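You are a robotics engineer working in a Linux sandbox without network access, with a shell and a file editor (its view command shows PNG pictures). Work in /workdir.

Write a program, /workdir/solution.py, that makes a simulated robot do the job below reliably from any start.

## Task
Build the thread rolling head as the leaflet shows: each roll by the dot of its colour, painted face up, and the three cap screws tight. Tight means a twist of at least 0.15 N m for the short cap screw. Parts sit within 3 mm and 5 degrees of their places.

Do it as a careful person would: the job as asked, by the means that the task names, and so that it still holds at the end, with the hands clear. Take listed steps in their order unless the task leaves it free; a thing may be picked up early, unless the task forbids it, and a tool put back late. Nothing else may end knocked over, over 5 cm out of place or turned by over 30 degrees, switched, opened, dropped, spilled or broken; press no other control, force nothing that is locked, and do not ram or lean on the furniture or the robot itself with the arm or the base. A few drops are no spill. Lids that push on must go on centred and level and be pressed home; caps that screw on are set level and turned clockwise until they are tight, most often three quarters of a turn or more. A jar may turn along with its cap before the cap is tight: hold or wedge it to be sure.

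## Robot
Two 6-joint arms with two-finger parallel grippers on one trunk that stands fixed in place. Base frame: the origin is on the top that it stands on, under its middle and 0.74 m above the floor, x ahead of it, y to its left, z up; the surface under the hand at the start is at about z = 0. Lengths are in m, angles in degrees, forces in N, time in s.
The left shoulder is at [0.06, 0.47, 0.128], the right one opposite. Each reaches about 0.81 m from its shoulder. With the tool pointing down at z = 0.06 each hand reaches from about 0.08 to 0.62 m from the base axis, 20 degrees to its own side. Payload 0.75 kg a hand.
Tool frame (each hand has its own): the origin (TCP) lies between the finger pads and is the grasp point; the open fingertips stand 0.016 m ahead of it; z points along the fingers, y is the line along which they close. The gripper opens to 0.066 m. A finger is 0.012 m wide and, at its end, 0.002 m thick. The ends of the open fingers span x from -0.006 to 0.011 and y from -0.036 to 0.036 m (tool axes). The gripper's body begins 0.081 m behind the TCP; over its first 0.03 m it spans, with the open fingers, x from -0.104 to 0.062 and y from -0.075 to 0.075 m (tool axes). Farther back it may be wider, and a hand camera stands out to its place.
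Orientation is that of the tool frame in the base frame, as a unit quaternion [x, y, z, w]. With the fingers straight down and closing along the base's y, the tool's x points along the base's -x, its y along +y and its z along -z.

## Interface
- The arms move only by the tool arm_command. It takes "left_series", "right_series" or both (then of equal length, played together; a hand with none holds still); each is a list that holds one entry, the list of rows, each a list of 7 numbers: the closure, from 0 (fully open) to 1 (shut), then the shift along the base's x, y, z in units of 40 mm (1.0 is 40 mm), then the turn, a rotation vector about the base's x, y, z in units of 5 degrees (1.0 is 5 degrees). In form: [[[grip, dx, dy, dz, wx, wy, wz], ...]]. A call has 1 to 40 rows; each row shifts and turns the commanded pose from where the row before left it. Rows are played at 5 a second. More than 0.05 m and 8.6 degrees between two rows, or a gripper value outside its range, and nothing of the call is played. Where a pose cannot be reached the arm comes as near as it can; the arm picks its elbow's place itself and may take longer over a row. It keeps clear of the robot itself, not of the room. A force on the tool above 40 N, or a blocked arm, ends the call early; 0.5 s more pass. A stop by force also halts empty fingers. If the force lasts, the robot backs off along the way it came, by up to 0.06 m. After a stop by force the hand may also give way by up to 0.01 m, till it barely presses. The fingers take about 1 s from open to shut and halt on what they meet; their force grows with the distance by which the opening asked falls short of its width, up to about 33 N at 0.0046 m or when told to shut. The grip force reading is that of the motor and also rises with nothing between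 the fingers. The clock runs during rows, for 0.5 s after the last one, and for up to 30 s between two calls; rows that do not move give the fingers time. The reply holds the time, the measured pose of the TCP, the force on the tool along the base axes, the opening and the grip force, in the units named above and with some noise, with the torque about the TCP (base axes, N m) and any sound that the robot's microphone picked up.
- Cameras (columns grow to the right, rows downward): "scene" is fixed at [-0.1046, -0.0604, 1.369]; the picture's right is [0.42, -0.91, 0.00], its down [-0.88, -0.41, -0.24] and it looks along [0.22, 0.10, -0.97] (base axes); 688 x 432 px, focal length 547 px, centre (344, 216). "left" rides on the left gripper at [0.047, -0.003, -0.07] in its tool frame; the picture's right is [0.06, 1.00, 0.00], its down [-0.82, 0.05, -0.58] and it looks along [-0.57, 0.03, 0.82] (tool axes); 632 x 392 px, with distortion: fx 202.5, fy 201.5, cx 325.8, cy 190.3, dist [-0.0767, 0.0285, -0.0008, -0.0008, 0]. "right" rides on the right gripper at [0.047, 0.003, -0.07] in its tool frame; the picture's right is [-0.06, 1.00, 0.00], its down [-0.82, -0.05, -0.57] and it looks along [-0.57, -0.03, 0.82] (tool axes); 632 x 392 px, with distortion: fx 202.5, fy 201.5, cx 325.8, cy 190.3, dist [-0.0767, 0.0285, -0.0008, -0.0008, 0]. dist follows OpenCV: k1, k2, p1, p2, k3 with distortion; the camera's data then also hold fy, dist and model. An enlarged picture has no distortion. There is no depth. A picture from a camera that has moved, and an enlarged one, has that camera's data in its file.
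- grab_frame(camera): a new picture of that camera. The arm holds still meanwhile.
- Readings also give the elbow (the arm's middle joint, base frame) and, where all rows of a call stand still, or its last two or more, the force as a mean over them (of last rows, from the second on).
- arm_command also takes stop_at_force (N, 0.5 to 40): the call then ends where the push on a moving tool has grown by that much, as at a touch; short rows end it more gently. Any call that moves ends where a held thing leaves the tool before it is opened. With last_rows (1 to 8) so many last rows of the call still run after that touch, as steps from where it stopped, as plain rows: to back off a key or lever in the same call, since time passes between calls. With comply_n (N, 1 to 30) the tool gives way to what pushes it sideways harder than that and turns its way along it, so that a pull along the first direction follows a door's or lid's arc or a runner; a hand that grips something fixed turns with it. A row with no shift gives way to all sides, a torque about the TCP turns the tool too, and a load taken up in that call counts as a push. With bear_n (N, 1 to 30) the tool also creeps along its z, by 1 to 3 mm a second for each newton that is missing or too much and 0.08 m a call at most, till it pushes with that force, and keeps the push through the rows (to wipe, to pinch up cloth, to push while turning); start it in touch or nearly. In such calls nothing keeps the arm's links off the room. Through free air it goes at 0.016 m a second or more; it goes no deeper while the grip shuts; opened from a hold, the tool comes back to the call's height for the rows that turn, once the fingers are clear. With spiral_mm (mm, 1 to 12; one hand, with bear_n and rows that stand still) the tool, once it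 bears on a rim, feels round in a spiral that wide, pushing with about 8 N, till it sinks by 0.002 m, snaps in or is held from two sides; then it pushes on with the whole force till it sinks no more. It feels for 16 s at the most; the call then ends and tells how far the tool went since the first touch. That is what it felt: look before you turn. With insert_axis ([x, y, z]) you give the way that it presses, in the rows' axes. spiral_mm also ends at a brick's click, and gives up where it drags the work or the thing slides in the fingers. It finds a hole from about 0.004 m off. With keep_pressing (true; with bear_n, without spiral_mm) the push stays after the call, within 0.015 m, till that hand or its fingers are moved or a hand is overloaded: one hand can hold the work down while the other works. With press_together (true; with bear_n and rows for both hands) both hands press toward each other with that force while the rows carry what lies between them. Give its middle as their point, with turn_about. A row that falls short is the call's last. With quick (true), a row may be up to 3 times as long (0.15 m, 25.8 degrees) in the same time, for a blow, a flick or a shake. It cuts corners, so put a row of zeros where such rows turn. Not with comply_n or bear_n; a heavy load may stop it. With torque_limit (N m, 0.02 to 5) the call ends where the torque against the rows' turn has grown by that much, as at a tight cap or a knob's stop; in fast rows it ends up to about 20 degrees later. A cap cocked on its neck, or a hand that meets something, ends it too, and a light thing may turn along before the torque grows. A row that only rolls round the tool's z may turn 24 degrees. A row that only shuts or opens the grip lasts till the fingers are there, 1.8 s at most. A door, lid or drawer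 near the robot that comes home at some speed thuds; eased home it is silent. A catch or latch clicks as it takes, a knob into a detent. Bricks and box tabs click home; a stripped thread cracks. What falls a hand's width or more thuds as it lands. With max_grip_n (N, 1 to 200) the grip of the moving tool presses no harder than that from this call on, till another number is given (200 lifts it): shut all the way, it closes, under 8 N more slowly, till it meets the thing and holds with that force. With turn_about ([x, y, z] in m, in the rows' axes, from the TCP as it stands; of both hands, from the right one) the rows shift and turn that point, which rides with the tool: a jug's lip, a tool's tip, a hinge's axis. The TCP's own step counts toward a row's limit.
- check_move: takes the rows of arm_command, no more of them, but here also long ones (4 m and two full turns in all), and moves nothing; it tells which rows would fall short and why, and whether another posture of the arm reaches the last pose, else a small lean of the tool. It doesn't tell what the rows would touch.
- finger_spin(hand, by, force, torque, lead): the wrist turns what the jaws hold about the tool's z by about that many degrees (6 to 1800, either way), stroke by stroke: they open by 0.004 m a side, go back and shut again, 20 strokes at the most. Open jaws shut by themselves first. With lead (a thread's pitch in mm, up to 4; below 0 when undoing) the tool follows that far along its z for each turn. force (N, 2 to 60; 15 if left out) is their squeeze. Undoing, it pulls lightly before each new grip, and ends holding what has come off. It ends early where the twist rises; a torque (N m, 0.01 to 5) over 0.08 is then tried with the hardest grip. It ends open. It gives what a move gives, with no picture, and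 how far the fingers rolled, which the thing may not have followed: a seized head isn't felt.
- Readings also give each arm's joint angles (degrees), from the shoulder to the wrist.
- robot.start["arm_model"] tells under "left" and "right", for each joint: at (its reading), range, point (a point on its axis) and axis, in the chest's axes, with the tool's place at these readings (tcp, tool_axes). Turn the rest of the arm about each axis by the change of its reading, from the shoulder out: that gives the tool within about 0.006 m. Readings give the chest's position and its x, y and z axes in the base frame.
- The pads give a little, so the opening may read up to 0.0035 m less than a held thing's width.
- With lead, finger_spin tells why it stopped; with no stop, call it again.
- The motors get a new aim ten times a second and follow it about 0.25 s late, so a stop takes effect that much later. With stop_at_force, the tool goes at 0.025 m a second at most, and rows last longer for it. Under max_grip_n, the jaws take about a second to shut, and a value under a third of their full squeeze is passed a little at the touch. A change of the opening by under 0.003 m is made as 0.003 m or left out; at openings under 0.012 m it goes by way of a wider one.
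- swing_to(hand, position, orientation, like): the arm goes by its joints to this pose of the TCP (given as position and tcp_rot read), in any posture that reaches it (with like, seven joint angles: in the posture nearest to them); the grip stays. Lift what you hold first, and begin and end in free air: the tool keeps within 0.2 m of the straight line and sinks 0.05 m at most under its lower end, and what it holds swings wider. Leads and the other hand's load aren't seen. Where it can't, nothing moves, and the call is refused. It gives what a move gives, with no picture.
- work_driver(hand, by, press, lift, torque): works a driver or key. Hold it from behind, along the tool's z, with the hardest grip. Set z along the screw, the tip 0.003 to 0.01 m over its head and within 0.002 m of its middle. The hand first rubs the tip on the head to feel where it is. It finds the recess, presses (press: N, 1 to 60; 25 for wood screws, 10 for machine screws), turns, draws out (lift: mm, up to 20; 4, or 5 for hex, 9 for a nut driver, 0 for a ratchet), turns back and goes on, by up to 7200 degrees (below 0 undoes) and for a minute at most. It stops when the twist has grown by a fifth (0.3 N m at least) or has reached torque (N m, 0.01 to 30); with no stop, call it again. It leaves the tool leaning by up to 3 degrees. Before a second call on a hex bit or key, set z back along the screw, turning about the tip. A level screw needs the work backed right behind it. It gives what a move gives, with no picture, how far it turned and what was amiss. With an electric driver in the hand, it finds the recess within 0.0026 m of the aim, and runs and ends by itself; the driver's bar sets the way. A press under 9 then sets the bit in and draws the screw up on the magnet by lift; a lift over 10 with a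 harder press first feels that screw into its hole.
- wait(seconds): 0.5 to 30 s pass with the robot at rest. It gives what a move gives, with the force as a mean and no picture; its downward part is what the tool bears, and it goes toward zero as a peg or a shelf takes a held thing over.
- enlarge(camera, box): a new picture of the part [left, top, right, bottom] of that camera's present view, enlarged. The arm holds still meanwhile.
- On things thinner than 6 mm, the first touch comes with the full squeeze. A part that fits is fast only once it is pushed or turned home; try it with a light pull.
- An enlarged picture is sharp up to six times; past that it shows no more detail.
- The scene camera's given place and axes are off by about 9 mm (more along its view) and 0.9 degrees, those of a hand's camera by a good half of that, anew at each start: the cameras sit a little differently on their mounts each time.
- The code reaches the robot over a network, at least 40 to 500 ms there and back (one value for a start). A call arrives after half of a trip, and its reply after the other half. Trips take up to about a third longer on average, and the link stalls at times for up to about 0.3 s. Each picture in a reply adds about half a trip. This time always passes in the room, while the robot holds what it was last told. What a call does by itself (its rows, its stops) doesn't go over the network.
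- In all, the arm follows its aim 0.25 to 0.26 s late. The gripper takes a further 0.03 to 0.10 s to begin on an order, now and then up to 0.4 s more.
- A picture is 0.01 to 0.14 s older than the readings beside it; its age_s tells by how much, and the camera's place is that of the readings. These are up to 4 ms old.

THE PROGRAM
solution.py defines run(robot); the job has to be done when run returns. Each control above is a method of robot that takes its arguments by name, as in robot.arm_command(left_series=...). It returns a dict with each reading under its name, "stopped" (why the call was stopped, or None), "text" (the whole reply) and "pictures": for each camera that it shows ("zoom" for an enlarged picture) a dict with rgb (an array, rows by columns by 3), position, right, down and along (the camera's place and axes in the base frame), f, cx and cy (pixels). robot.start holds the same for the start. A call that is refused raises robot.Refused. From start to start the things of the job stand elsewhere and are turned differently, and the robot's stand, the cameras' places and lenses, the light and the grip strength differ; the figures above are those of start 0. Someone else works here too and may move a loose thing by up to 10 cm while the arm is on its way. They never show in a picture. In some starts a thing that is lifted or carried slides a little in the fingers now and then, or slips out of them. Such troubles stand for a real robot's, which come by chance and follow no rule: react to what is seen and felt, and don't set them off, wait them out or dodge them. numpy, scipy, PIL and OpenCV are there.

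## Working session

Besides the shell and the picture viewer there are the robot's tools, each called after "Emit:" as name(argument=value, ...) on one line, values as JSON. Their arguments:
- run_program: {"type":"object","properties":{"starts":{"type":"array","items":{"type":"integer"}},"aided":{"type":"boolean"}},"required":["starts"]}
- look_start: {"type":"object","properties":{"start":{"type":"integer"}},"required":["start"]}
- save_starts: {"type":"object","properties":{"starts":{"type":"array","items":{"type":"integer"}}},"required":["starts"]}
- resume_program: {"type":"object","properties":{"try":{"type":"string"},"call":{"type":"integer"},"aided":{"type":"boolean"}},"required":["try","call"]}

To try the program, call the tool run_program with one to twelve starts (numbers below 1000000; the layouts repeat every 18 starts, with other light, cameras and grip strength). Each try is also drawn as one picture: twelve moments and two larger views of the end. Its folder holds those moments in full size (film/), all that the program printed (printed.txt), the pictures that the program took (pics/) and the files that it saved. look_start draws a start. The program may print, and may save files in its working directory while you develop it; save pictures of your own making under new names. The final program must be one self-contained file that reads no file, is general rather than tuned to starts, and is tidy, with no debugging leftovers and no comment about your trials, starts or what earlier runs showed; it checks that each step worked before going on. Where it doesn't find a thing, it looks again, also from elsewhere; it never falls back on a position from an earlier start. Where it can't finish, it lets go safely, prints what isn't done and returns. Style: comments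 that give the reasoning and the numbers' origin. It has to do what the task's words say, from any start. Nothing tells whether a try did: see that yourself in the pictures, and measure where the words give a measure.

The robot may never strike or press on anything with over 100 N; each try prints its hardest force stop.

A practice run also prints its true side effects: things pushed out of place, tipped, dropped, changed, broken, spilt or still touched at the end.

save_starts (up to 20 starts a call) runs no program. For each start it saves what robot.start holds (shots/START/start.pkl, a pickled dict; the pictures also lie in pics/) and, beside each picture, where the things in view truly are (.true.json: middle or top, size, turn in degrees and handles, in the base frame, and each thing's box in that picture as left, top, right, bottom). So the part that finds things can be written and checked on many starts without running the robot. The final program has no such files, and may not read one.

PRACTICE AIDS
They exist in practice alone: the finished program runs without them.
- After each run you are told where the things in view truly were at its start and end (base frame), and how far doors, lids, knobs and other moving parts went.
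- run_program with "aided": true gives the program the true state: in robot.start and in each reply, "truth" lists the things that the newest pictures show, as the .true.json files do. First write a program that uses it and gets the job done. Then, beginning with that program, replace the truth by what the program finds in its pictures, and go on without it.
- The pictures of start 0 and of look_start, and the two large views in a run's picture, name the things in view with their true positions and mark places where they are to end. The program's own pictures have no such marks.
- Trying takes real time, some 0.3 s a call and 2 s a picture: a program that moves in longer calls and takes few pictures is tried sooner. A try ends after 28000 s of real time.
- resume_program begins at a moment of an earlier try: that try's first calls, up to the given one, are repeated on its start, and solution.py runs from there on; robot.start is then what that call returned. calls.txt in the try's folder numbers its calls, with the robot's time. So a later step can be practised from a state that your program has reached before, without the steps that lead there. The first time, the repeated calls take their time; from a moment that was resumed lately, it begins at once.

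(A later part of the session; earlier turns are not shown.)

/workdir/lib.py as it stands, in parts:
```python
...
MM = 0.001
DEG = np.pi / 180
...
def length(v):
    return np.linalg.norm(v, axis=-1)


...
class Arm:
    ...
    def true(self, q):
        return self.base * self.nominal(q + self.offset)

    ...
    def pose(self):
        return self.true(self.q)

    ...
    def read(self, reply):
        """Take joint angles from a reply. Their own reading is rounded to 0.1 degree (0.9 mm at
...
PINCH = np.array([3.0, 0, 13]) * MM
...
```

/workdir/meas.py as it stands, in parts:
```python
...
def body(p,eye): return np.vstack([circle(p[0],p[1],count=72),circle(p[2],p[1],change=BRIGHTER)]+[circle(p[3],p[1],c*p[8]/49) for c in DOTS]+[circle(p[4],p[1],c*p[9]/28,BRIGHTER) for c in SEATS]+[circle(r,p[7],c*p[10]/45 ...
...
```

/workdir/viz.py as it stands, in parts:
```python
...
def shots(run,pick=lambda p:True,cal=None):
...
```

```bash
cd /workdir && for s in 20 23; do echo == $s; grep -E "tighten|stroke|TROUBLE|seated screw" runs/023_start$s/say.txt | awk '/tighten/{f=1} f' | cut -c1-200; done | head -90
```

```text
== 20
[374 785s] tighten 0 left 0.0
[378 797s]   seated screw 0 1.0 0.65 [ 0.4 -0.1  7.9] [-0. -0.  0.]
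[393 833s]   stroke [ 0.6 -0.5 -0.8] 10.6 height 6.89 5.0 [] [ 2.1 -5.6  0.3] [ 0.4 -0.5 -0.5] [(78, -17.0)]
[398 851s]   stroke [-0.5  0.1 -0.6] 10.6 height 5.78 2.0 [] [ 0.5 -1.3 -4.1] [-0.3  0.6 -0.7] [(77, 43.0)]
[403 870s]   stroke [-0.4 -0.2  0.8] 10.6 height 4.67 0.0 [] [ 1.2 -3.   1. ] [-0.2  0.2  0.6] [(76, 103.0)]
[411 894s]   stroke [-0.  -0.2  0. ] 10.6 height 3.56 1.0 [] [ 0.7 -3.1 -4.5] [0.1 0.1 0.2] [(75, 163.0)]
[419 918s]   stroke [ 0.6 -0.6  0.2] 10.6 height 2.45 1.0 [] [ 2.4 -7.  -1.6] [ 0.1 -0.2  0.1] [(74, -137.0)]
[424 936s]   stroke [ 0.4  0.2 -0.6] 10.6 height 1.35 4.0 [] [ 0.9 -4.8 -3.5] [-0.8  0.7 -1. ] [(73, -76.0)]
[430 956s]   stroke [-0.7  0.1 -0.2] 10.6 height 0.24 6.0 [] [ 2.4 -6.1 -0.9] [ 0.4 -0.4  0.2] [(72, -15.0)]
[449 992s]   stroke [ 0.5  0.1 -0.2] 10.6 height -0.86 6.0 [12, 21, 22, 19, 16, 16, 13, 8, 5, -1, -10, 6] [ 1.7 -5.6 -3.8] [-0.1  0.   0.2] [(71, -75.0)]
[466 1025s]   stroke [-0.2  0.8  0.3] 10.6 height -1.1 -7.0 [0, 21, 24, 24, 19, 15, 11, 8, 4, -6, -7, -7] [ 1.5 -4.1 -3.4] [ 0.1 -0.2  0.8] [(71, -78.0)]
[471 1033s]   seated screw 0 1.0 0.65 [0.3 0.5 0.3] [ 0. -0. -0.]
[471 1033s] tighten 1 left 0.0
[474 1037s]   seated screw 1 0.91 0.62 [ 0.5 -0.2  8.4] [-0.  -0.1 -0. ]
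[483 1063s]   stroke [-0.6 -0.4 -0.6] 10.6 height 6.89 4.0 [] [ 1.3 -3.2  0.5] [-0.5  0.7 -0.1] [(78, 43.0)]
[490 1085s]   stroke [ 0.3 -0.3 -0.2] 10.6 height 5.78 3.0 [] [ 2.5 -6.2 -1.3] [ 0.8 -0.6  0. ] [(77, 104.0)]
[497 1107s]   stroke [ 0.4 -0.6  0.1] 10.6 height 4.67 4.0 [] [ 1.1 -4.3 -2.7] [ 0.1  0.1 -0. ] [(76, 163.0)]
[502 1125s]   stroke [0.3 0.1 0.7] 10.6 height 3.56 0.0 [] [ 1.4 -2.7 -2.9] [0.  0.3 0.6] [(75, -136.0)]
[510 1149s]   stroke [-0.  -0.7 -1.6] 10.6 height 2.45 0.0 [] [ 2.  -6.4 -8.3] [ 0.1  0.2 -1.7] [(74, -76.0)]
[516 1169s]   stroke [ 0.  -0.5 -0.4] 10.6 height 1.35 -1.0 [] [ 2.8 -5.1 -7.2] [ 0.3  0.  -1.2] [(73, -15.0)]
[523 1191s]   stroke [-0.1 -0.5 -0.1] 10.6 height 0.24 3.0 [] [ 0.8 -2.3 -0.1] [ 0.   0.2 -0.3] [(72, 46.0)]
[540 1224s]   stroke [-0.2 -0.3  0.9] 11.4 height -0.86 -1.0 [-3, -3, 5, 25, 21, 17, 16, 19, 11, 9, 3, -1] [ 1.8 -2.4  0.2] [0.5 0.3 0.3] [(71, -28.0)]
[545 1232s]   seated screw 1 1.0 0.66 [ 0.4 -0.1  0.8] [ 0. -0.  0.]
[545 1232s] tighten 2 left 4.0
[548 1236s]   seated screw 2 0.94 0.65 [ 0.3 -0.3  8.9] [ 0.1 -0.2  0. ]
[557 1261s]   stroke [-0.6  0.6  1. ] 10.6 height 6.9 6.0 [] [ 0.4 -1.6 -0.6] [-0.1  0.6  0.4] [(78, -22.0)]
[564 1284s]   stroke [ 0.1 -0.4 -0.4] 10.6 height 5.79 0.0 [] [ 0.4 -4.5 -0.1] [ 0.4 -0.1  0.1] [(77, 38.0)]
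[571 1305s]   stroke [ 0.4  0.4 -0.1] 10.6 height 4.68 2.0 [] [ 2.  -3.6 -1.8] [ 0.6 -0.4  0.2] [(76, 97.0)]
[577 1325s]   stroke [-0.2 -0.4 -1. ] 10.6 height 3.57 0.0 [] [ 1.  -4.9 -4.1] [ 0.3 -0.2 -0. ] [(75, 158.0)]
[583 1345s]   stroke [ 0.9 -0.6  0.6] 10.6 height 2.46 3.0 [] [ 0.8 -3.3 -3.9] [ 0.7 -0.4  1.1] [(74, -142.0)]
[589 1365s]   stroke [-0.6 -0.7  0.2] 10.6 height 1.35 -2.0 [] [ 1.1 -5.  -4.2] [ 0.6 -0.5  1. ] [(73, -82.0)]
[596 1387s]   stroke [ 0.2 -0.4  0.8] 10.6 height 0.24 1.0 [] [ 0.4 -1.1  0.6] [ 0.3 -0.1  0.9] [(72, -23.0)]
[607 1412s] TROUBLE the left arm was stopped: stopped in row 2 (left hand): the held thing left the tool; the commanded pose is now the measured one
[621 1436s] tighten 2 left 4.0
[625 1448s]   seated screw 2 0.97 0.65 [ 0.2 -0.2  0.6] [ 0.1 -0.1 -0. ]
[637 1474s] TROUBLE the left arm was stopped: stopped in row 15 (left hand): the held thing left the tool; the commanded pose is now the measured one
[660 1504s] tighten 2 left 4.0
[664 1517s]   seated screw 2 0.97 0.65 [ 0.2 -0.2  0.8] [-0.1 -0.  -0. ]
[679 1549s] TROUBLE the left arm was stopped: stopped in row 2 (left hand): the held thing left the tool; the commanded pose is now the measured one
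[683 1558s] TROUBLE the head is nowhere to be seen
[686 1564s] TROUBLE the head is nowhere to be seen
[689 1570s] TROUBLE the head is nowhere to be seen
[692 1577s] TROUBLE the head is nowhere to be seen
[695 1583s] TROUBLE the head is nowhere to be seen
[698 1589s] TROUBLE the head is nowhere to be seen
== 23
[400 780s] tighten 0 left 4.0
[404 791s]   seated screw 0 0.83 0.65 [0.1 0.2 7.9] [0.  0.2 0. ]
[415 818s]   stroke [-0.1 -0.1 -0.5] 10.6 height 6.89 2.0 [] [ 0.9 -3.9 -0.7] [ 0.5 -0.5  0.1] [(78, -21.0)]
[421 837s]   stroke [-0.5 -0.2 -1. ] 10.6 height 5.78 6.0 [] [ 1.2 -2.5 -1.9] [ 0.3 -0.1  0.2] [(77, 39.0)]
[429 859s]   stroke [-0.4  0.3 -0.8] 10.6 height 4.67 2.0 [] [ 1.6 -1.7 -1. ] [ 0.  -0.   0.5] [(76, 99.0)]
[440 886s]   stroke [ 0.3 -1.8  0.6] 10.6 height 3.56 -2.0 [] [ 0.8 -4.5 -3.5] [ 1.1 -0.9  0.8] [(75, 159.0)]
[445 903s]   stroke [-0.4 -1.1  0.1] 10.6 height 2.45 0.0 [] [ 0.  -4.8 -4.9] [ 0.5 -0.4  0.6] [(74, -141.0)]
[453 926s]   stroke [0.4 0.2 2.1] 10.6 height 1.34 -3.0 [] [-0.2 -2.1  1.7] [-0.  -0.1  1.3] [(73, -81.0)]
[459 945s]   stroke [-0.6 -0.1 -0.2] 10.9 height 0.23 4.0 [] [ 0.7 -4.4 -3.3] [-0.6  0.7 -0.4] [(71, -21.0)]
[476 975s]   stroke [-0.1 -0.3 -1. ] 12.2 height -0.88 16.0 [15, 8, 4, 4, -2, -5, -5, 5, 22, 20, 15, 16] [-0.8  0.1  0.1] [ 0.3 -0.4  0.1] [(71, -59.0)]
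[493 1005s]   stroke [-0.8  0.6  0.2] 11.9 height -1.11 14.0 [13, 11, 13, 3, 3, 0, -4, 0, 17, 13, 15, 14] [ 2.3 -7.7  0. ] [ 0.4 -0.3 -0.1] [(71, -62.0)]
[510 1035s]   stroke [-0.4 -0.6  0.3] 11.9 height -1.11 17.0 [10, 10, 5, 8, 5, -2, -3, -5, 9, 20, 17, 17] [ 0.5 -5.9 -2.8] [ 0.7 -0.4  0.2] [(71, -64.0)]
[515 1043s]   seated screw 0 0.97 0.65 [0.1 0.1 0.1] [ 0.1  0.  -0. ]
[515 1043s] tighten 1 left 0.0
[518 1046s]   seated screw 1 0.83 0.65 [-0.3 -0.   7.8] [ 0.1 -0.2 -0. ]
[527 1070s]   stroke [0.6 0.1 0.3] 10.6 height 6.89 5.0 [] [ 1.5 -4.8  0.1] [-0.7 -0.1  0.4] [(78, -16.0)]
[533 1090s]   stroke [-0.3 -0.9  0.2] 10.6 height 5.78 -4.0 [] [ 0.3 -2.9 -0.5] [-0.9  0.1  0.6] [(77, 45.0)]
[538 1108s]   stroke [ 0.1 -0.7  0.2] 10.6 height 4.68 4.0 [] [ 0.8 -3.  -3.1] [-0.3 -0.5 -0.1] [(76, 106.0)]
[543 1126s]   stroke [ 0.2 -0.4  0.4] 10.6 height 3.57 6.0 [] [ 2.6 -4.6 -0.1] [-0.1 -0.7  0.4] [(75, 166.0)]
[548 1143s]   stroke [-0.3 -0.4  0.2] 10.6 height 2.47 2.0 [] [ 1.8 -2.1 -2.4] [-0.6  0.1  0.2] [(74, -133.0)]
[554 1162s]   stroke [-0.2  0.3  0.7] 10.6 height 1.36 3.0 [] [ 1.8 -4.2 -1.1] [-0.4 -0.6  1.2] [(73, -73.0)]
[561 1183s]   stroke [ 0.4  0.1 -0.5] 10.6 height 0.26 4.0 [] [ 2.2 -5.5 -3.6] [-0.5 -0.7 -0.3] [(72, -13.0)]
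[579 1215s]   stroke [0.5 0.3 0.4] 11.6 height -0.84 2.0 [2, -6, -9, 9, 18, 20, 13, 13, 8, 6, 6, 2] [ 0.5 -3.7  0.6] [ 0.3 -0.9  0.7] [(71, -90.0)]
[584 1229s] TROUBLE the left arm was stopped: stopped in row 19 (left hand): the held thing left the tool; the commanded pose is now the measured one
[607 1256s] tighten 1 left 0.0
[611 1267s]   seated screw 1 1.0 0.65 [ 0.  -0.1 -0.6] [-0.1  0.3 -0. ]
[632 1304s]   stroke [ 0.1 -0.3  0.1] 11.6 height -1.69 -3.0 [2, 0, 0, 11, 18, 13, 18, 9, 8, -1, 3, -3] [ 1.4 -3.5 -0.9] [ 0.6 -0.5  0.1] [(71, -90.0)]
[651 1337s]   stroke [-0.3 -0.8  0.7] 11.9 height -1.11 -4.0 [-2, -7, -6, 10, 18, 16, 17, 12, 8, 4, -3, -4] [ 0.  -1.9  0.3] [-0.1 -0.2 -0.1] [(71, -92.0)]
[670 1370s]   stroke [ 0.5 -0.2 -0.1] 11.6 height -1.11 -1.0 [2, -4, -6, 3, 13, 23, 19, 14, 9, 10, 4, -1] [-1.9  4.8  3.8] [ 0.  -0.3  0. ] [(71, -93.0)]
[675 1378s]   seated screw 1 1.0 0.65 [-0.4 -0.1 -0.3] [ 0.  -0.1  0. ]
[675 1378s] tighten 2 left 0.0
[678 1380s]   seated screw 2 0.8 0.65 [-0.   0.3  8.1] [ 0.1 -0.1 -0. ]
[687 1405s]   stroke [ 0.5 -0.6 -0.4] 10.6 height 6.89 2.0 [] [ 1.7 -5.7 -0.2] [ 0.2 -0.1 -0.3] [(78, 46.0)]
[692 1422s]   stroke [-0.2 -0.2  0.4] 10.6 height 5.78 3.0 [] [ 0.4 -2.7 -0.5] [-0.2 -0.   0.3] [(77, 106.0)]
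[698 1442s]   stroke [ 0.5 -0.7  0.1] 10.6 height 4.67 4.0 [] [ 3.2 -6.8 -5.4] [ 0.5 -0.4 -0.3] [(76, 167.0)]
[703 1460s]   stroke [ 0.3 -0.1  1.2] 10.6 height 3.56 2.0 [] [ 2.3 -7.  -7. ] [ 0.5 -0.6  1.1] [(75, -134.0)]
[712 1485s]   stroke [ 0.2  0.6 -0.5] 10.6 height 2.45 2.0 [] [ 0.2 -3.1 -2.5] [-0.1  0.  -0.4] [(74, -73.0)]
[717 1502s]   stroke [-0.2  0.5  0.2] 10.6 height 1.35 0.0 [] [-0.4 -2.6 -4.1] [-0.6  0.6  0.8] [(73, -13.0)]
[726 1526s]   stroke [ 0.6 -1.1  1.5] 10.6 height 0.24 2.0 [] [ 1.6 -5.  -0.2] [ 1.4 -1.3  1.1] [(72, 47.0)]
[743 1556s]   stroke [ 0.5 -0.6  0.4] 11.2 height -0.87 -2.0 [-5, -8, 13, 20, 17, 21, 13, 10, 5, 7, -2, -2] [-2.6  2.6  0.2] [-0.3  0.6  0.1] [(71, -24.0)]
[747 1567s] TROUBLE the left arm was stopped: stopped in row 19 (left hand): the held thing left the tool; the commanded pose is now the measured one
[770 1594s] tighten 2 left 0.0
[774 1604s]   seated screw 2 1.0 0.65 [-0.   0.2  0.3] [ 0.1  0.  -0. ]
```

```bash
cd /workdir && for r in 019 020 022; do echo == $r; grep -v -E "trim|head|plate|inspect|down" runs/${r}_start6/say.txt | cut -c1-1500; done
```

```text
== 019
[12 992s] GRIP x3 up3 [ 0.6 -0.2 -0.6] w11.4 -98.0|-53 t3 w11.4 [ 0.7  0.1 -0.5] ([-53.0, 18.0, 0.0], ([0.292, 0.064], -100.0))
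[38 1025s] GRIP x3 up3 [ 0.   0.3 -0.7] w11.4 -52.0|-45 t4 w10.7|-50 t3 w10.7|-55 t2 w10.7|-60 t-1 w10.7|-65 t1 w10.7|-70 t0 w10.7|-75 t-2 w10.7|-80 t7 w10.7|-84 t3 w10.7|-89 t5 w10.4|-92 t14 w10.4|-97 t22 w10.7|-100 t27 w10.7|-103 t29 w10.7|-106 t30 w10.9|-107 t27 w11.2|-107 t23 w11.7|-108 t23 w11.7|-108 t16 w12.0|-108 t12 w12.0|-108 t6 w12.0|-108 t8 w11.7 [ 0.  -0.2  0.1] ([-108.0, 18.0, 0.0], ([0.292, 0.064], -100.0))
[43 1035s] GRIP x3 up4.5 [0.  0.2 0.7] w11.7 -108.0|-104 t-26 w10.7 [ 1.5 -0.   0.9] ([-104.0, 18.0, 0.0], ([0.292, 0.064], -100.0))
[68 1066s] GRIP x3 up4.5 [-0.1  0.1  0.2] w10.7 -104.0|-104 t10 w10.4|-104 t22 w10.7|-106 t26 w10.9|-106 t28 w11.2|-107 t24 w11.4|-107 t24 w11.7|-107 t14 w11.7|-107 t13 w12.0|-108 t9 w11.7|-108 t-1 w11.7|-108 t0 w11.2|-107 t-5 w10.9|-107 t-3 w10.7|-107 t16 w10.4|-108 t27 w10.7|-108 t27 w10.9|-109 t24 w11.2|-109 t22 w11.7|-109 t19 w11.7|-110 t17 w11.7|-110 t6 w11.7|-110 t2 w11.7 [ 0.2 -0.2  0.1] ([-110.0, 18.0, 0.0], ([0.292, 0.064], -100.0))
[73 1076s] GRIP x3 up2 [ 0.4 -0.2 -1.1] w12.2 -110.0|-109 t-16 w11.4 [ 1.6 -0.1 -0.6] ([-109.0, 18.0, 0.0], ([0.292, 0.064], -100.0))
[98 1108s] GRIP x3 up2 [-0.4  0.2 -0.8] w11.7 -109.0|-109 t14 w11.4|-109 t9 w11.4|-109 t12 w11.4|-109 t13 w11.7|-109 t18 w11.7|-109 t20 w12.0|-110 t16 w12.0|-110 t16 w12.2|-110 t15 w12.2|-110 t5 w12.0|-110 t4 w12.0|-110 t11 w11.7|-110 t-7 w10.9|-110 t8 w10.7|-110 t25 w10.7|-110 t31 w10.9|-111 t31 w11.2|-111 t24 w11.7|-111 t19 w12.0|-112 t19 w12.0|-112 t11 w12.0|-112 t11 w12.0 [0.3 0.1 0.9] ([-112.0, 18.0, 0.0], ([0.292, 0.064], -100.0))
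[103 1117s] GRIP x1.5 up3 [ 0.6 -0.4  0.6] w12.0 -112.0|-106 t-29 w10.7 [0.4 0.  0.7] ([-106.0, 18.0, 0.0], ([0.292, 0.064], -100.0))
[129 1150s] GRIP x1.5 up3 [0.5 0.  0.7] w10.7 -106.0|-106 t2 w10.7|-106 t20 w10.4|-107 t29 w10.7|-107 t26 w11.2|-108 t28 w11.4|-108 t19 w11.7|-108 t18 w11.7|-108 t11 w12.0|-108 t7 w11.7|-108 t5 w11.7|-108 t-1 w11.4|-108 t-1 w10.9|-108 t-5 w10.7|-108 t16 w10.4|-109 t28 w10.7|-109 t25 w10.9|-110 t28 w11.2|-110 t22 w11.7|-110 t15 w11.7|-110 t13 w11.7|-111 t9 w11.7|-111 t10 w11.7 [-0.5 -1.   1.3] ([-111.0, 18.0, 0.0], ([0.292, 0.064], -100.0))
[134 1160s] GRIP x4.5 up3 [ 0.8 -0.7  0.1] w12.0 -111.0|-105 t-23 w10.7 [-0.3  0.1  0.3] ([-105.0, 18.0, 0.0], ([0.292, 0.064], -100.0))
[162 1196s] GRIP x4.5 up3 [ 1.6 -0.3  0.8] w10.7 -105.0|-105 t8 w10.4|-105 t27 w10.7|-107 t31 w10.7|-107 t29 w11.2|-108 t24 w11.4|-108 t20 w11.7|-108 t18 w11.7|-108 t11 w12.0|-108 t7 w11.7|-108 t4 w11.7|-108 t-4 w11.2|-108 t-2 w10.9|-108 t-3 w10.7|-108 t11 w10.4|-108 t30 w10.7|-109 t31 w10.9|-110 t27 w11.2|-110 t18 w11.7|-110 t16 w11.7|-110 t17 w11.7|-110 t9 w11.7|-110 t5 w11.7 [-0.5 -1.3  1.3] ([-110.0, 18.0, 0.0], ([0.292, 0.064], -100.0))
== 020
[37 1027s] slow|-38 t2 w11.2 F32|-44 t-2 w12.2 F18|-49 t4 w12.2 F17|-43 t4 w10.9 F20|-48 t3 w10.9 F19|-54 t3 w10.9 F20|-60 t0 w10.9 F20|-66 t6 w10.9 F20|-72 t2 w10.9 F19|-78 t4 w10.9 F19|-84 t5 w10.9 F20|-89 t10 w10.9 F19|-93 t15 w10.9 F20|-97 t17 w10.9 F20|-97 t17 w11.2 F21|-98 t12 w11.7 F20|-98 t8 w12.0 F21|-99 t10 w12.2 F21|-99 t7 w12.2 F21|-99 t4 w12.0 F21|-99 t1 w11.7 F20 ([-99.0, 18.0, 0.0], ([0.292, 0.064], -100.0))
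[52 1062s] sweep|-39 t-1 w11.2 F33|-84 t4 w10.7 F19|-97 t2 w11.4 F18|-98 t-2 w11.7 F19|-99 t14 w11.7 F22 ([-99.0, 18.0, 0.0], ([0.292, 0.064], -100.0))
[71 1097s] fast|-38 t1 w11.2 F33|-91 t11 w10.9|-97 t17 w10.9|-98 t15 w11.2 ([-98.0, 17.0, -1.0], ([0.293, 0.063], -101.0))
== 022
[49 1156s] dwell|-26 t-1 w10.9 F33|-47 t1 w10.7 F19|-51 t1 w10.7 F19|-55 t-2 w10.7 F20|-59 t-3 w10.7 F20|-63 t1 w10.7 F19|-67 t5 w10.7 F20|-71 t5 w10.7 F20|-75 t-2 w10.7 F20|-79 t2 w10.7 F20|-83 t2 w10.7 F20|-87 t7 w10.7 F19|-90 t10 w10.7 F19|-93 t8 w10.9 F19|-95 t15 w10.9 F20|W-96 t7 w10.9|W-97 t4 w10.9|-97 t20 w10.9 F20|W-98 t5 w10.9|W-98 t8 w10.9|-99 t17 w11.2 F21|W-100 t7 w11.2|W-100 t10 w11.2|-100 t17 w11.2 F22|W-101 t9 w11.2|W-101 t9 w11.2|-101 t14 w11.4 F22|W-101 t13 w11.4|W-101 t6 w11.4|-102 t13 w11.7 F20|-102 t14 w12.0 F21|W-102 t7 w12.0|W-102 t7 w12.0 ([-102.0, 18.0, 0.0], ([0.292, 0.064], -100.0))
[76 1244s] many|-43 t1 w12.0 F33|-96 t-2 w11.4 F20|-97 t-3 w11.4 F20|-98 t2 w11.7 F19|-99 t0 w11.7 F19|-100 t6 w11.7 F20|-101 t6 w11.7 F20 ([-101.0, 18.0, 0.0], ([0.292, 0.064], -100.0))
```

```bash
cd /workdir && cat > tw2.py <<'E'
# tw2.py RUN a b : per call, pinch offset from the true screw in the tool frame
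import sys; from viz import *
run,a,b=sys.argv[1],int(sys.argv[2]),int(sys.argv[3])
lg,notes,A,_=shots(run,lambda p:False)
for i in range(a,b+1):
    n,kw,r,tag=lg[i]
    if n!='arm_command': continue
    h='left' if 'left_series' in kw else 'right'; rows=np.array(kw[h+'_series'][0]); arm=A[h]; arm.read(r)
    T=r['truth']; body=[t for t in T if 'body' in t['name']]
    S=min([t for t in T if 'cap screw' in t['name']],key=lambda t:length(np.array(t['centre'])-arm.pose.p))
    print(i,len(rows),'g%.2f'%rows[0,0],'q6 %.0f'%(arm.q[5]/DEG),'w%.1f'%(arm.opening*1e3),'F%.0f'%r[h+'_finger_force'],'tq',int(r[h+'_torque'][2]*100),'pinch',(arm.pose(PINCH)/MM).round(1),'toolx',arm.pose.R[:2,0].round(1),'|',S['centre'],S['yaw'],body and body[0]['yaw'],(r['stopped'] or '')[:20])
E
python3 tw2.py runs/023_start20 594 608; python3 tw2.py runs/023_start26 534 555; grep -h "shut" runs/023*/say.txt | awk '{print $5}' | sort -n | awk 'NR%14==1' | tr '\n' ' '; for s in runs/023*; do grep -m1 shut $s/say.txt | awk '{printf "%s ", $5}'; done
```

```text
594 6 g0.65 q6 -160 w22.4 F0 tq 0 pinch [157.3  51.9  85.9] toolx [-0.1 -1. ] | [0.156, 0.055, 0.073] -82.0 -132.0 
595 3 g1.00 q6 -159 w11.8 F29 tq 0 pinch [157.6  52.2  86. ] toolx [-0.1 -1. ] | [0.156, 0.055, 0.073] -81.0 -132.0 
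596 40 g1.00 q6 160 w10.6 F29 tq 1 pinch [157.4  52.2  84.9] toolx [ 0.6 -0.8] | [0.156, 0.055, 0.072] -23.0 -132.0 
597 3 g0.65 q6 160 w22.4 F0 tq -1 pinch [157.   51.3  85.1] toolx [ 0.6 -0.8] | [0.156, 0.055, 0.072] -23.0 -132.0 
598 15 g0.65 q6 -160 w22.4 F0 tq 1 pinch [155.2  50.3  85.9] toolx [-0.1 -1. ] | [0.156, 0.055, 0.072] -23.0 -132.0 
599 6 g0.65 q6 -159 w22.4 F0 tq 1 pinch [156.9  52.1  84.1] toolx [-0.1 -1. ] | [0.156, 0.055, 0.072] -23.0 -132.0 
600 3 g1.00 q6 -160 w11.8 F29 tq -2 pinch [157.3  52.3  83.7] toolx [-0.1 -1. ] | [0.156, 0.055, 0.072] -22.0 -132.0 
601 33 g1.00 q6 92 w10.6 F29 tq 16 pinch [154.2  51.2  83.7] toolx [1.  0.2] | [0.156, 0.055, 0.071] -75.0 -132.0 
602 2 g1.00 q6 97 w10.6 F29 tq 27 pinch [153.8  51.4  83.8] toolx [1.  0.1] | [0.156, 0.055, 0.071] -75.0 -132.0 
603 2 g1.00 q6 103 w11.0 F29 tq 28 pinch [153.1  51.9  84. ] toolx [1. 0.] | [0.156, 0.055, 0.071] -76.0 -132.0 
604 2 g1.00 q6 109 w11.4 F29 tq 28 pinch [152.9  52.3  84. ] toolx [ 1.  -0.1] | [0.156, 0.055, 0.071] -76.0 -132.0 
605 2 g1.00 q6 115 w11.8 F29 tq 21 pinch [152.1  52.6  84.1] toolx [ 1.  -0.2] | [0.156, 0.055, 0.071] -77.0 -132.0 
606 2 g1.00 q6 119 w11.8 F28 tq 26 pinch [151.8  52.8  84.2] toolx [ 1.  -0.2] | [0.156, 0.055, 0.071] -77.0 -132.0 
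607 2 g1.00 q6 126 w0.0 F23 tq 3 pinch [148.8  50.4  83.9] toolx [ 0.9 -0.4] | [0.159, 0.049, 0.071] -74.0 -128.0 stopped in row 2 (le
534 40 g1.00 q6 157 w10.6 F33 tq 3 pinch [412.3  52.1  86. ] toolx [ 0.9 -0.5] | [0.411, 0.054, 0.072] -55.0 117.0 
535 3 g0.65 q6 157 w22.6 F0 tq 4 pinch [412.   52.5  85.9] toolx [ 0.9 -0.5] | [0.411, 0.054, 0.072] -55.0 117.0 
536 15 g0.65 q6 -160 w22.6 F0 tq -2 pinch [408.7  52.2  85.3] toolx [ 0.3 -0.9] | [0.411, 0.054, 0.072] -4.0 117.0 
537 6 g0.65 q6 -160 w22.6 F0 tq 1 pinch [413.7  52.6  83.4] toolx [ 0.3 -0.9] | [0.411, 0.054, 0.072] -4.0 117.0 
538 6 g0.65 q6 -160 w22.6 F0 tq 3 pinch [414.2  52.9  86.3] toolx [ 0.3 -0.9] | [0.411, 0.054, 0.072] -4.0 117.0 
539 6 g0.65 q6 -160 w22.6 F0 tq 0 pinch [414.5  53.   86. ] toolx [ 0.3 -0.9] | [0.411, 0.054, 0.072] -4.0 117.0 
540 3 g0.65 q6 -161 w22.6 F0 tq 0 pinch [411.6  52.4  85.8] toolx [ 0.3 -0.9] | [0.411, 0.054, 0.072] -4.0 117.0 
541 3 g0.65 q6 -161 w22.6 F0 tq -4 pinch [412.2  53.8  86. ] toolx [ 0.3 -0.9] | [0.411, 0.054, 0.072] -4.0 117.0 
542 3 g1.00 q6 -161 w11.8 F32 tq 2 pinch [412.2  54.2  84.9] toolx [ 0.3 -0.9] | [0.411, 0.054, 0.072] -4.0 117.0 
543 32 g1.00 q6 90 w12.0 F33 tq 14 pinch [415.7  53.9  84.4] toolx [0.8 0.6] | [0.411, 0.054, 0.071] -139.0 117.0 
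544 2 g1.00 q6 95 w12.0 F32 tq 9 pinch [416.4  53.9  84.5] toolx [0.8 0.6] | [0.411, 0.054, 0.071] -139.0 117.0 
545 2 g1.00 q6 101 w11.8 F34 tq 6 pinch [416.5  53.5  84.5] toolx [0.9 0.5] | [0.411, 0.054, 0.071] -139.0 117.0 
546 2 g1.00 q6 108 w11.3 F33 tq -12 pinch [416.6  53.   84.4] toolx [0.9 0.4] | [0.411, 0.054, 0.071] -139.0 117.0 
547 2 g1.00 q6 113 w10.6 F33 tq 1 pinch [417.2  52.7  84.4] toolx [1.  0.3] | [0.411, 0.054, 0.071] -138.0 117.0 
548 2 g1.00 q6 118 w10.6 F33 tq 10 pinch [417.1  52.4  84.4] toolx [1.  0.2] | [0.411, 0.054, 0.071] -138.0 117.0 
549 2 g1.00 q6 122 w10.6 F33 tq 23 pinch [416.8  52.3  84.4] toolx [1.  0.1] | [0.411, 0.054, 0.071] -139.0 117.0 
550 2 g1.00 q6 127 w10.8 F33 tq 27 pinch [417.1  52.   84.4] toolx [1. 0.] | [0.411, 0.054, 0.071] -139.0 117.0 
551 2 g1.00 q6 133 w11.0 F33 tq 28 pinch [417.5  51.5  84.4] toolx [ 1.  -0.1] | [0.411, 0.054, 0.071] -140.0 117.0 
552 2 g1.00 q6 139 w11.3 F33 tq 26 pinch [416.7  51.6  84.4] toolx [ 1.  -0.2] | [0.409, 0.054, 0.071] -141.0 116.0 
553 2 g1.00 q6 144 w11.5 F33 tq 18 pinch [416.8  51.2  84.5] toolx [ 1.  -0.3] | [0.409, 0.055, 0.071] -141.0 116.0 
554 2 g1.00 q6 151 w0.0 F26 tq -3 pinch [418.3  54.8  84.1] toolx [ 0.9 -0.4] | [0.404, 0.06, 0.071] -140.0 117.0 stopped in row 2 (le
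20.9 22.7 23.1 23.4 27.8 28.4 29.0 32.7 32.9 33.1 33.4 20.9 23.4 29.4 23.4 32.9 23.1 34.1 32.9 33.0 27.7 32.7 27.7 
```

```bash
cd /workdir && cat > pl.py <<'E'
# pl.py RUN a b : the plays
import sys; from viz import *
run,a,b=sys.argv[1],int(sys.argv[2]),int(sys.argv[3])
lg,notes,A,_=shots(run,lambda p:False)
with np.printoptions(precision=2,suppress=True,linewidth=200):
  for i,t,k in notes:
    if t[0]=='play' and a<=i<=b:
        arm=A[t[1]]; r=lg[i][2]; print(i,t[1][0],len(lg[i][1][t[1]+'_series'][0]),'T' if k['touching'] else ' ','miss',(k['q']-k['at'])/DEG,'way',k['way'].astype(int),'mm',((arm.true(k['q'])(PINCH)-arm.true(k['at'])(PINCH))/MM).round(1),'z %.1f'%(arm.true(k['q'])(PINCH)[2]/MM),r[t[1]+'_ft_force'],r[t[1]+'_gripper_width'])
E
python3 pl.py runs/023_start18 114 131; grep -h "down" runs/023*/say.txt | sed 's/.*down \[//; s/\].*//' | awk '{x+=$1*$1;y+=$2*$2;z+=$3*$3;m+=$3;n++; if($3<-2||$3>2)k++; if ($1*$1+$2*$2>4) j++} END{print sqrt(x/n),sqrt(y/n),sqrt(z/n),m/n,n,k,j}'
```

```text
115 l 7   miss [-0.12  0.12 -0.2   0.13  0.29 -0.33] way [-1  1  1  0 -1  0] mm [-0.6 -0.3 -0.1] z 79.0 [-0.2, 0.8, 0.3] 0.013
116 l 3   miss [-0.01  0.05  0.02 -0.12  0.02 -0.07] way [1 0 0 0 0 0] mm [-0.5 -0.  -0.6] z 78.4 [-0.2, 0.8, -0.6] 0.013
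117 l 8 T miss [-0.04 -0.05 -0.24  0.28  0.29 -0.21] way [ 0  1  1  0 -1  0] mm [0.6 0.  1.6] z 68.7 [0.4, 0.5, 0.4] 0.013
118 l 8 T miss [-0.01 -0.47  0.04  0.13 -0.27 -0.56] way [ 0  1  1  0 -1  1] mm [ 0.9 -1.   4.2] z 61.3 [-0.8, 0.8, 7.9] 0.013
119 l 3   miss [ 0.01 -0.03  0.05 -0.08 -0.28  0.01] way [0 0 0 0 0 0] mm [ 0.2 -0.7  0.2] z 61.4 [1.1, -2.7, 1.2] 0.02
120 l 8 T miss [-0.02  0.04 -0.11  0.2  -0.03 -0.19] way [ 0 -1 -1  0  1  0] mm [ 0.7 -0.3  0.4] z 86.8 [0.0, -0.3, -1.9] 0.02
121 l 2   miss [ 0.09 -0.11  0.26 -0.19 -0.06  0.11] way [ 0 -1 -1 -1  1  1] mm [-0.4  0.9 -0.6] z 124.4 [0.2, -0.2, -2.4] 0.0659
123 l 13   miss [ 0.03 -1.13 -0.2   0.18  0.13 -0.3 ] way [ 1 -1  1 -1  1 -1] mm [1.8 0.4 9.7] z 80.2 [1.6, -0.9, 0.0] 0.0659
125 l 3   miss [ 0.04  0.03  0.08 -0.19  0.16 -0.  ] way [0 0 0 0 0 0] mm [-1.1 -0.1 -0.6] z 79.6 [-0.4, -0.2, -1.1] 0.0359
126 l 9   miss [ 0.02  1.15 -0.63  0.1   0.36  0.06] way [ 0  1  1  0 -1  1] mm [ 0.5  0.4 -6. ] z 17.8 [1.6, 0.5, 1.9] 0.0359
127 l 6   miss [ 0.    0.12 -0.52  0.01  0.3   0.02] way [ 0 -1  1  0 -1  0] mm [ 1.9 -0.4  1.5] z 13.2 [4.4, -0.8, 0.1] 0.0359
128 l 7   miss [ 0.07  0.66 -0.39 -0.05  0.09  0.08] way [ 0  1  1  0 -1  0] mm [ 0.8  0.2 -3.3] z 2.4 [1.9, -0.9, 6.3] 0.0359
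129 l 3   miss [-0.56  0.01 -0.   -0.07 -0.36 -0.3 ] way [0 0 0 0 0 0] mm [ 0.1 -4.8 -0.1] z 2.4 [2.3, -2.8, 7.2] 0.0246
130 l 9 T miss [ 0.21 -0.14  0.29 -0.05 -0.23 -0.02] way [ 0 -1 -1  0  1  0] mm [-0.2  1.6 -0.3] z 32.1 [2.0, -0.7, -1.7] 0.0246
131 l 18   miss [ 0.01 -0.57  1.3  -0.01 -0.58 -0.04] way [-1  1 -1  0  1  1] mm [-1.1  1.9 -1.4] z 117.9 [-4.5, 7.2, -1.4] 0.024
0.541387 84.5149 0.966721 -0.0615 200 20 10
```

```bash
cd /workdir && grep -m2 -B3 "screw is not" runs/023_start27/say.txt | cut -c1-330; echo; grep -B4 -A3 "TROUBLE" runs/023_start21/say.txt | cut -c1-200; echo;  grep -B7 -A1 "CAUGHT" runs/023_start29/say.txt | grep -v trim | cut -c1-150; grep -B3 "screw is not" runs/023_start22/say.txt | cut -c1-200
```

```text
[350 699s]   seated plate 0 0.65 0.86 [-0.1 -0.1  0.7] [-0.4 -0.1  0.6]
[350 699s] fetch screw right 3.31 [416.5 -75.3  20.3] lean 0.08
[353 712s]   look screw [17 64 17 64] [-0.2  1.5 -0. ] 0.03
[353 712s] TROUBLE the screw is not where it was
--
[385 768s]   seated screw 2 0.14 0.71 [ 0.2 -0.2 10.2] [-0.1 -0.1 -0. ]
[385 768s] fetch screw right 3.31 [416.  -75.1  20.4] lean 0.08
[388 780s]   look screw [14 64 17 64] [ 0.3  1.5 -0. ] 0.02
[388 780s] TROUBLE the screw is not where it was

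[221 368s]   lower to 33.5 [ 0.1 -0.1 34.6] [ 0.2 -0.2  0.5] 34.4
[222 371s]   lower to 20.5 [ 0.2  0.1 21.9] [-0.2  0.4  0.2] 34.4
[223 374s]   lower to -3.0 [ 0.8 -0.8  0.3] [0.3 2.9 7.9] 34.4
[227 379s]   head 0.47 0.53 [ 0.1 -0.1 -0.4] [-0.1 -0.   0.2]
[227 379s] TROUBLE the head is not where it was
[246 396s] survey: missing [] head [181.5 165.4   0.1] 0.93 leaflet(543,-184) leaflet(523,-58) spindle block(399,218) screw block(427,-54) screw(427,-31) plate(523,385) blue roll(148,52) screw(399,-18
[248 402s]   head 0.9 0.82 [0.1 0.1 0.1] [0.1 0.1 0. ]
[248 402s]   seated red roll 0 0.56 0.89 [-0.7  1.2  0.5] [-0.1 -0.3 -0. ]

[404 701s]   head 0.98 0.26 [0.3 0.1 0.1] [-0.  -0.  -0.1]
[404 701s]   play plate 0 0.81 0.75 [0.6 0.5 0. ] [0.1 0.  2.1]
[407 706s]   play plate 0 0.76 0.65 [0.9 0.6 0. ] [-0.   0.   2.4]
[409 710s]   lower to 14.0 [-0.5 -0.2 15.8] [0.4 0.8 2. ] 11.9
[410 713s]   lower to 6.0 [-0.6 -3.8 12.1] [0.  1.  9.5] 11.9
[411 715s]   lower to 5.0 [-0.8 -4.4 12. ] [0.6 0.  8.5] 11.9
[411 715s] CAUGHT screw
[414 720s]   load 0.84 0.73 grip [ 0.6  0.  -0.8] foot [ 0.4 -0.3 -0.6] [ 0.  -0.7 -1.1]
[415 720s]   head 0.98 0.24 [ 0.1  0.5 -0.2] [ 0.1 -0.1  0.1]
[415 720s]   play plate 0 0.82 0.61 [ 0.6  0.4 -0.1] [-0.1  0.2  2.2]
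[418 724s]   play plate 0 0.81 0.64 [1.2 1.  0.1] [-0.   0.   2.2]
[420 729s]   lower to 14.0 [ 0.2 -0.6 13.5] [ 0.2 -0.6  1.4] 11.9
[421 731s]   lower to 6.0 [-0.7 -4.5 12.1] [-0.7 -0.7  9.9] 11.9
[422 733s]   lower to 5.0 [-0.7 -4.6 12.1] [ 0.3 -1.  12. ] 11.8
[422 733s] CAUGHT screw
[425 739s]   load 0.88 0.73 grip [ 0.2  0.1 -0.8] foot [ 0.3 -0.  -0.9] [ 0.   0.3 -0.4]
[426 739s]   head 0.98 0.29 [ 0.1  0.5 -0.2] [ 0.1 -0.1  0.1]
[426 739s]   play plate 0 0.81 0.61 [ 0.6  0.3 -0.1] [-0.2  0.2  1.9]
[429 743s]   play plate 0 0.76 0.63 [1.5 1.2 0.3] [ 0.  -0.   2.1]
[431 748s]   lower to 14.0 [ 0.5 -0.6 14.3] [-0.2  0.1  0.6] 11.8
[432 750s]   lower to 6.0 [-0.4 -4.7 12.6] [ 0.4 -1.3 10.9] 11.8
[433 752s]   lower to 5.0 [-0.6 -4.9 12.1] [-0.1  0.6 12. ] 11.8
[433 752s] CAUGHT screw
[436 758s]   load 0.8 0.75 grip [-0.3  0.1 -0.1] foot [ 0.1  0.  -0.5] [ 0.   1.4 -0.1]
[306 507s]   seated plate 0 0.84 0.78 [-0.3  0.2  0.3] [-0.4 -0.4  0.1]
[306 507s] fetch screw right 11.18 [ 371.9 -299.8    6.1] lean 36.0
[309 516s]   look screw [ 0 97  0 97] [ 0.5 -1.  -0. ] 1.39
[309 516s] TROUBLE the screw is not where it was
```

```bash
cd /workdir && wc -l src/*.py && cat build.sh m_job.py
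```

```text
   170 src/p0_head.py
   326 src/p1_arm.py
   292 src/p2_vision.py
   167 src/p3_shapes.py
   138 src/p4_find.py
   116 src/p5_bench.py
   149 src/p6_plan.py
   157 src/p7_look.py
   228 src/p8_handle.py
    64 src/p8r_recover.py
   280 src/p9_job.py
  2087 total
#!/bin/bash
# build.sh MAIN  -> dev solution.py ; lib.py always holds the parts without main
cat src/p*.py > lib.py
{ cat lib.py; cat $1; cat <<'E'


_run = run
def run(robot):
    import sys; sys.path.insert(0, '/workdir')
    from dev import Log
    robot = Log(robot)
    try: _run(robot)
    finally: robot.save()
E
} > solution.py; python3 -c "import solution"


def run(robot):
    Job(robot).build()
```

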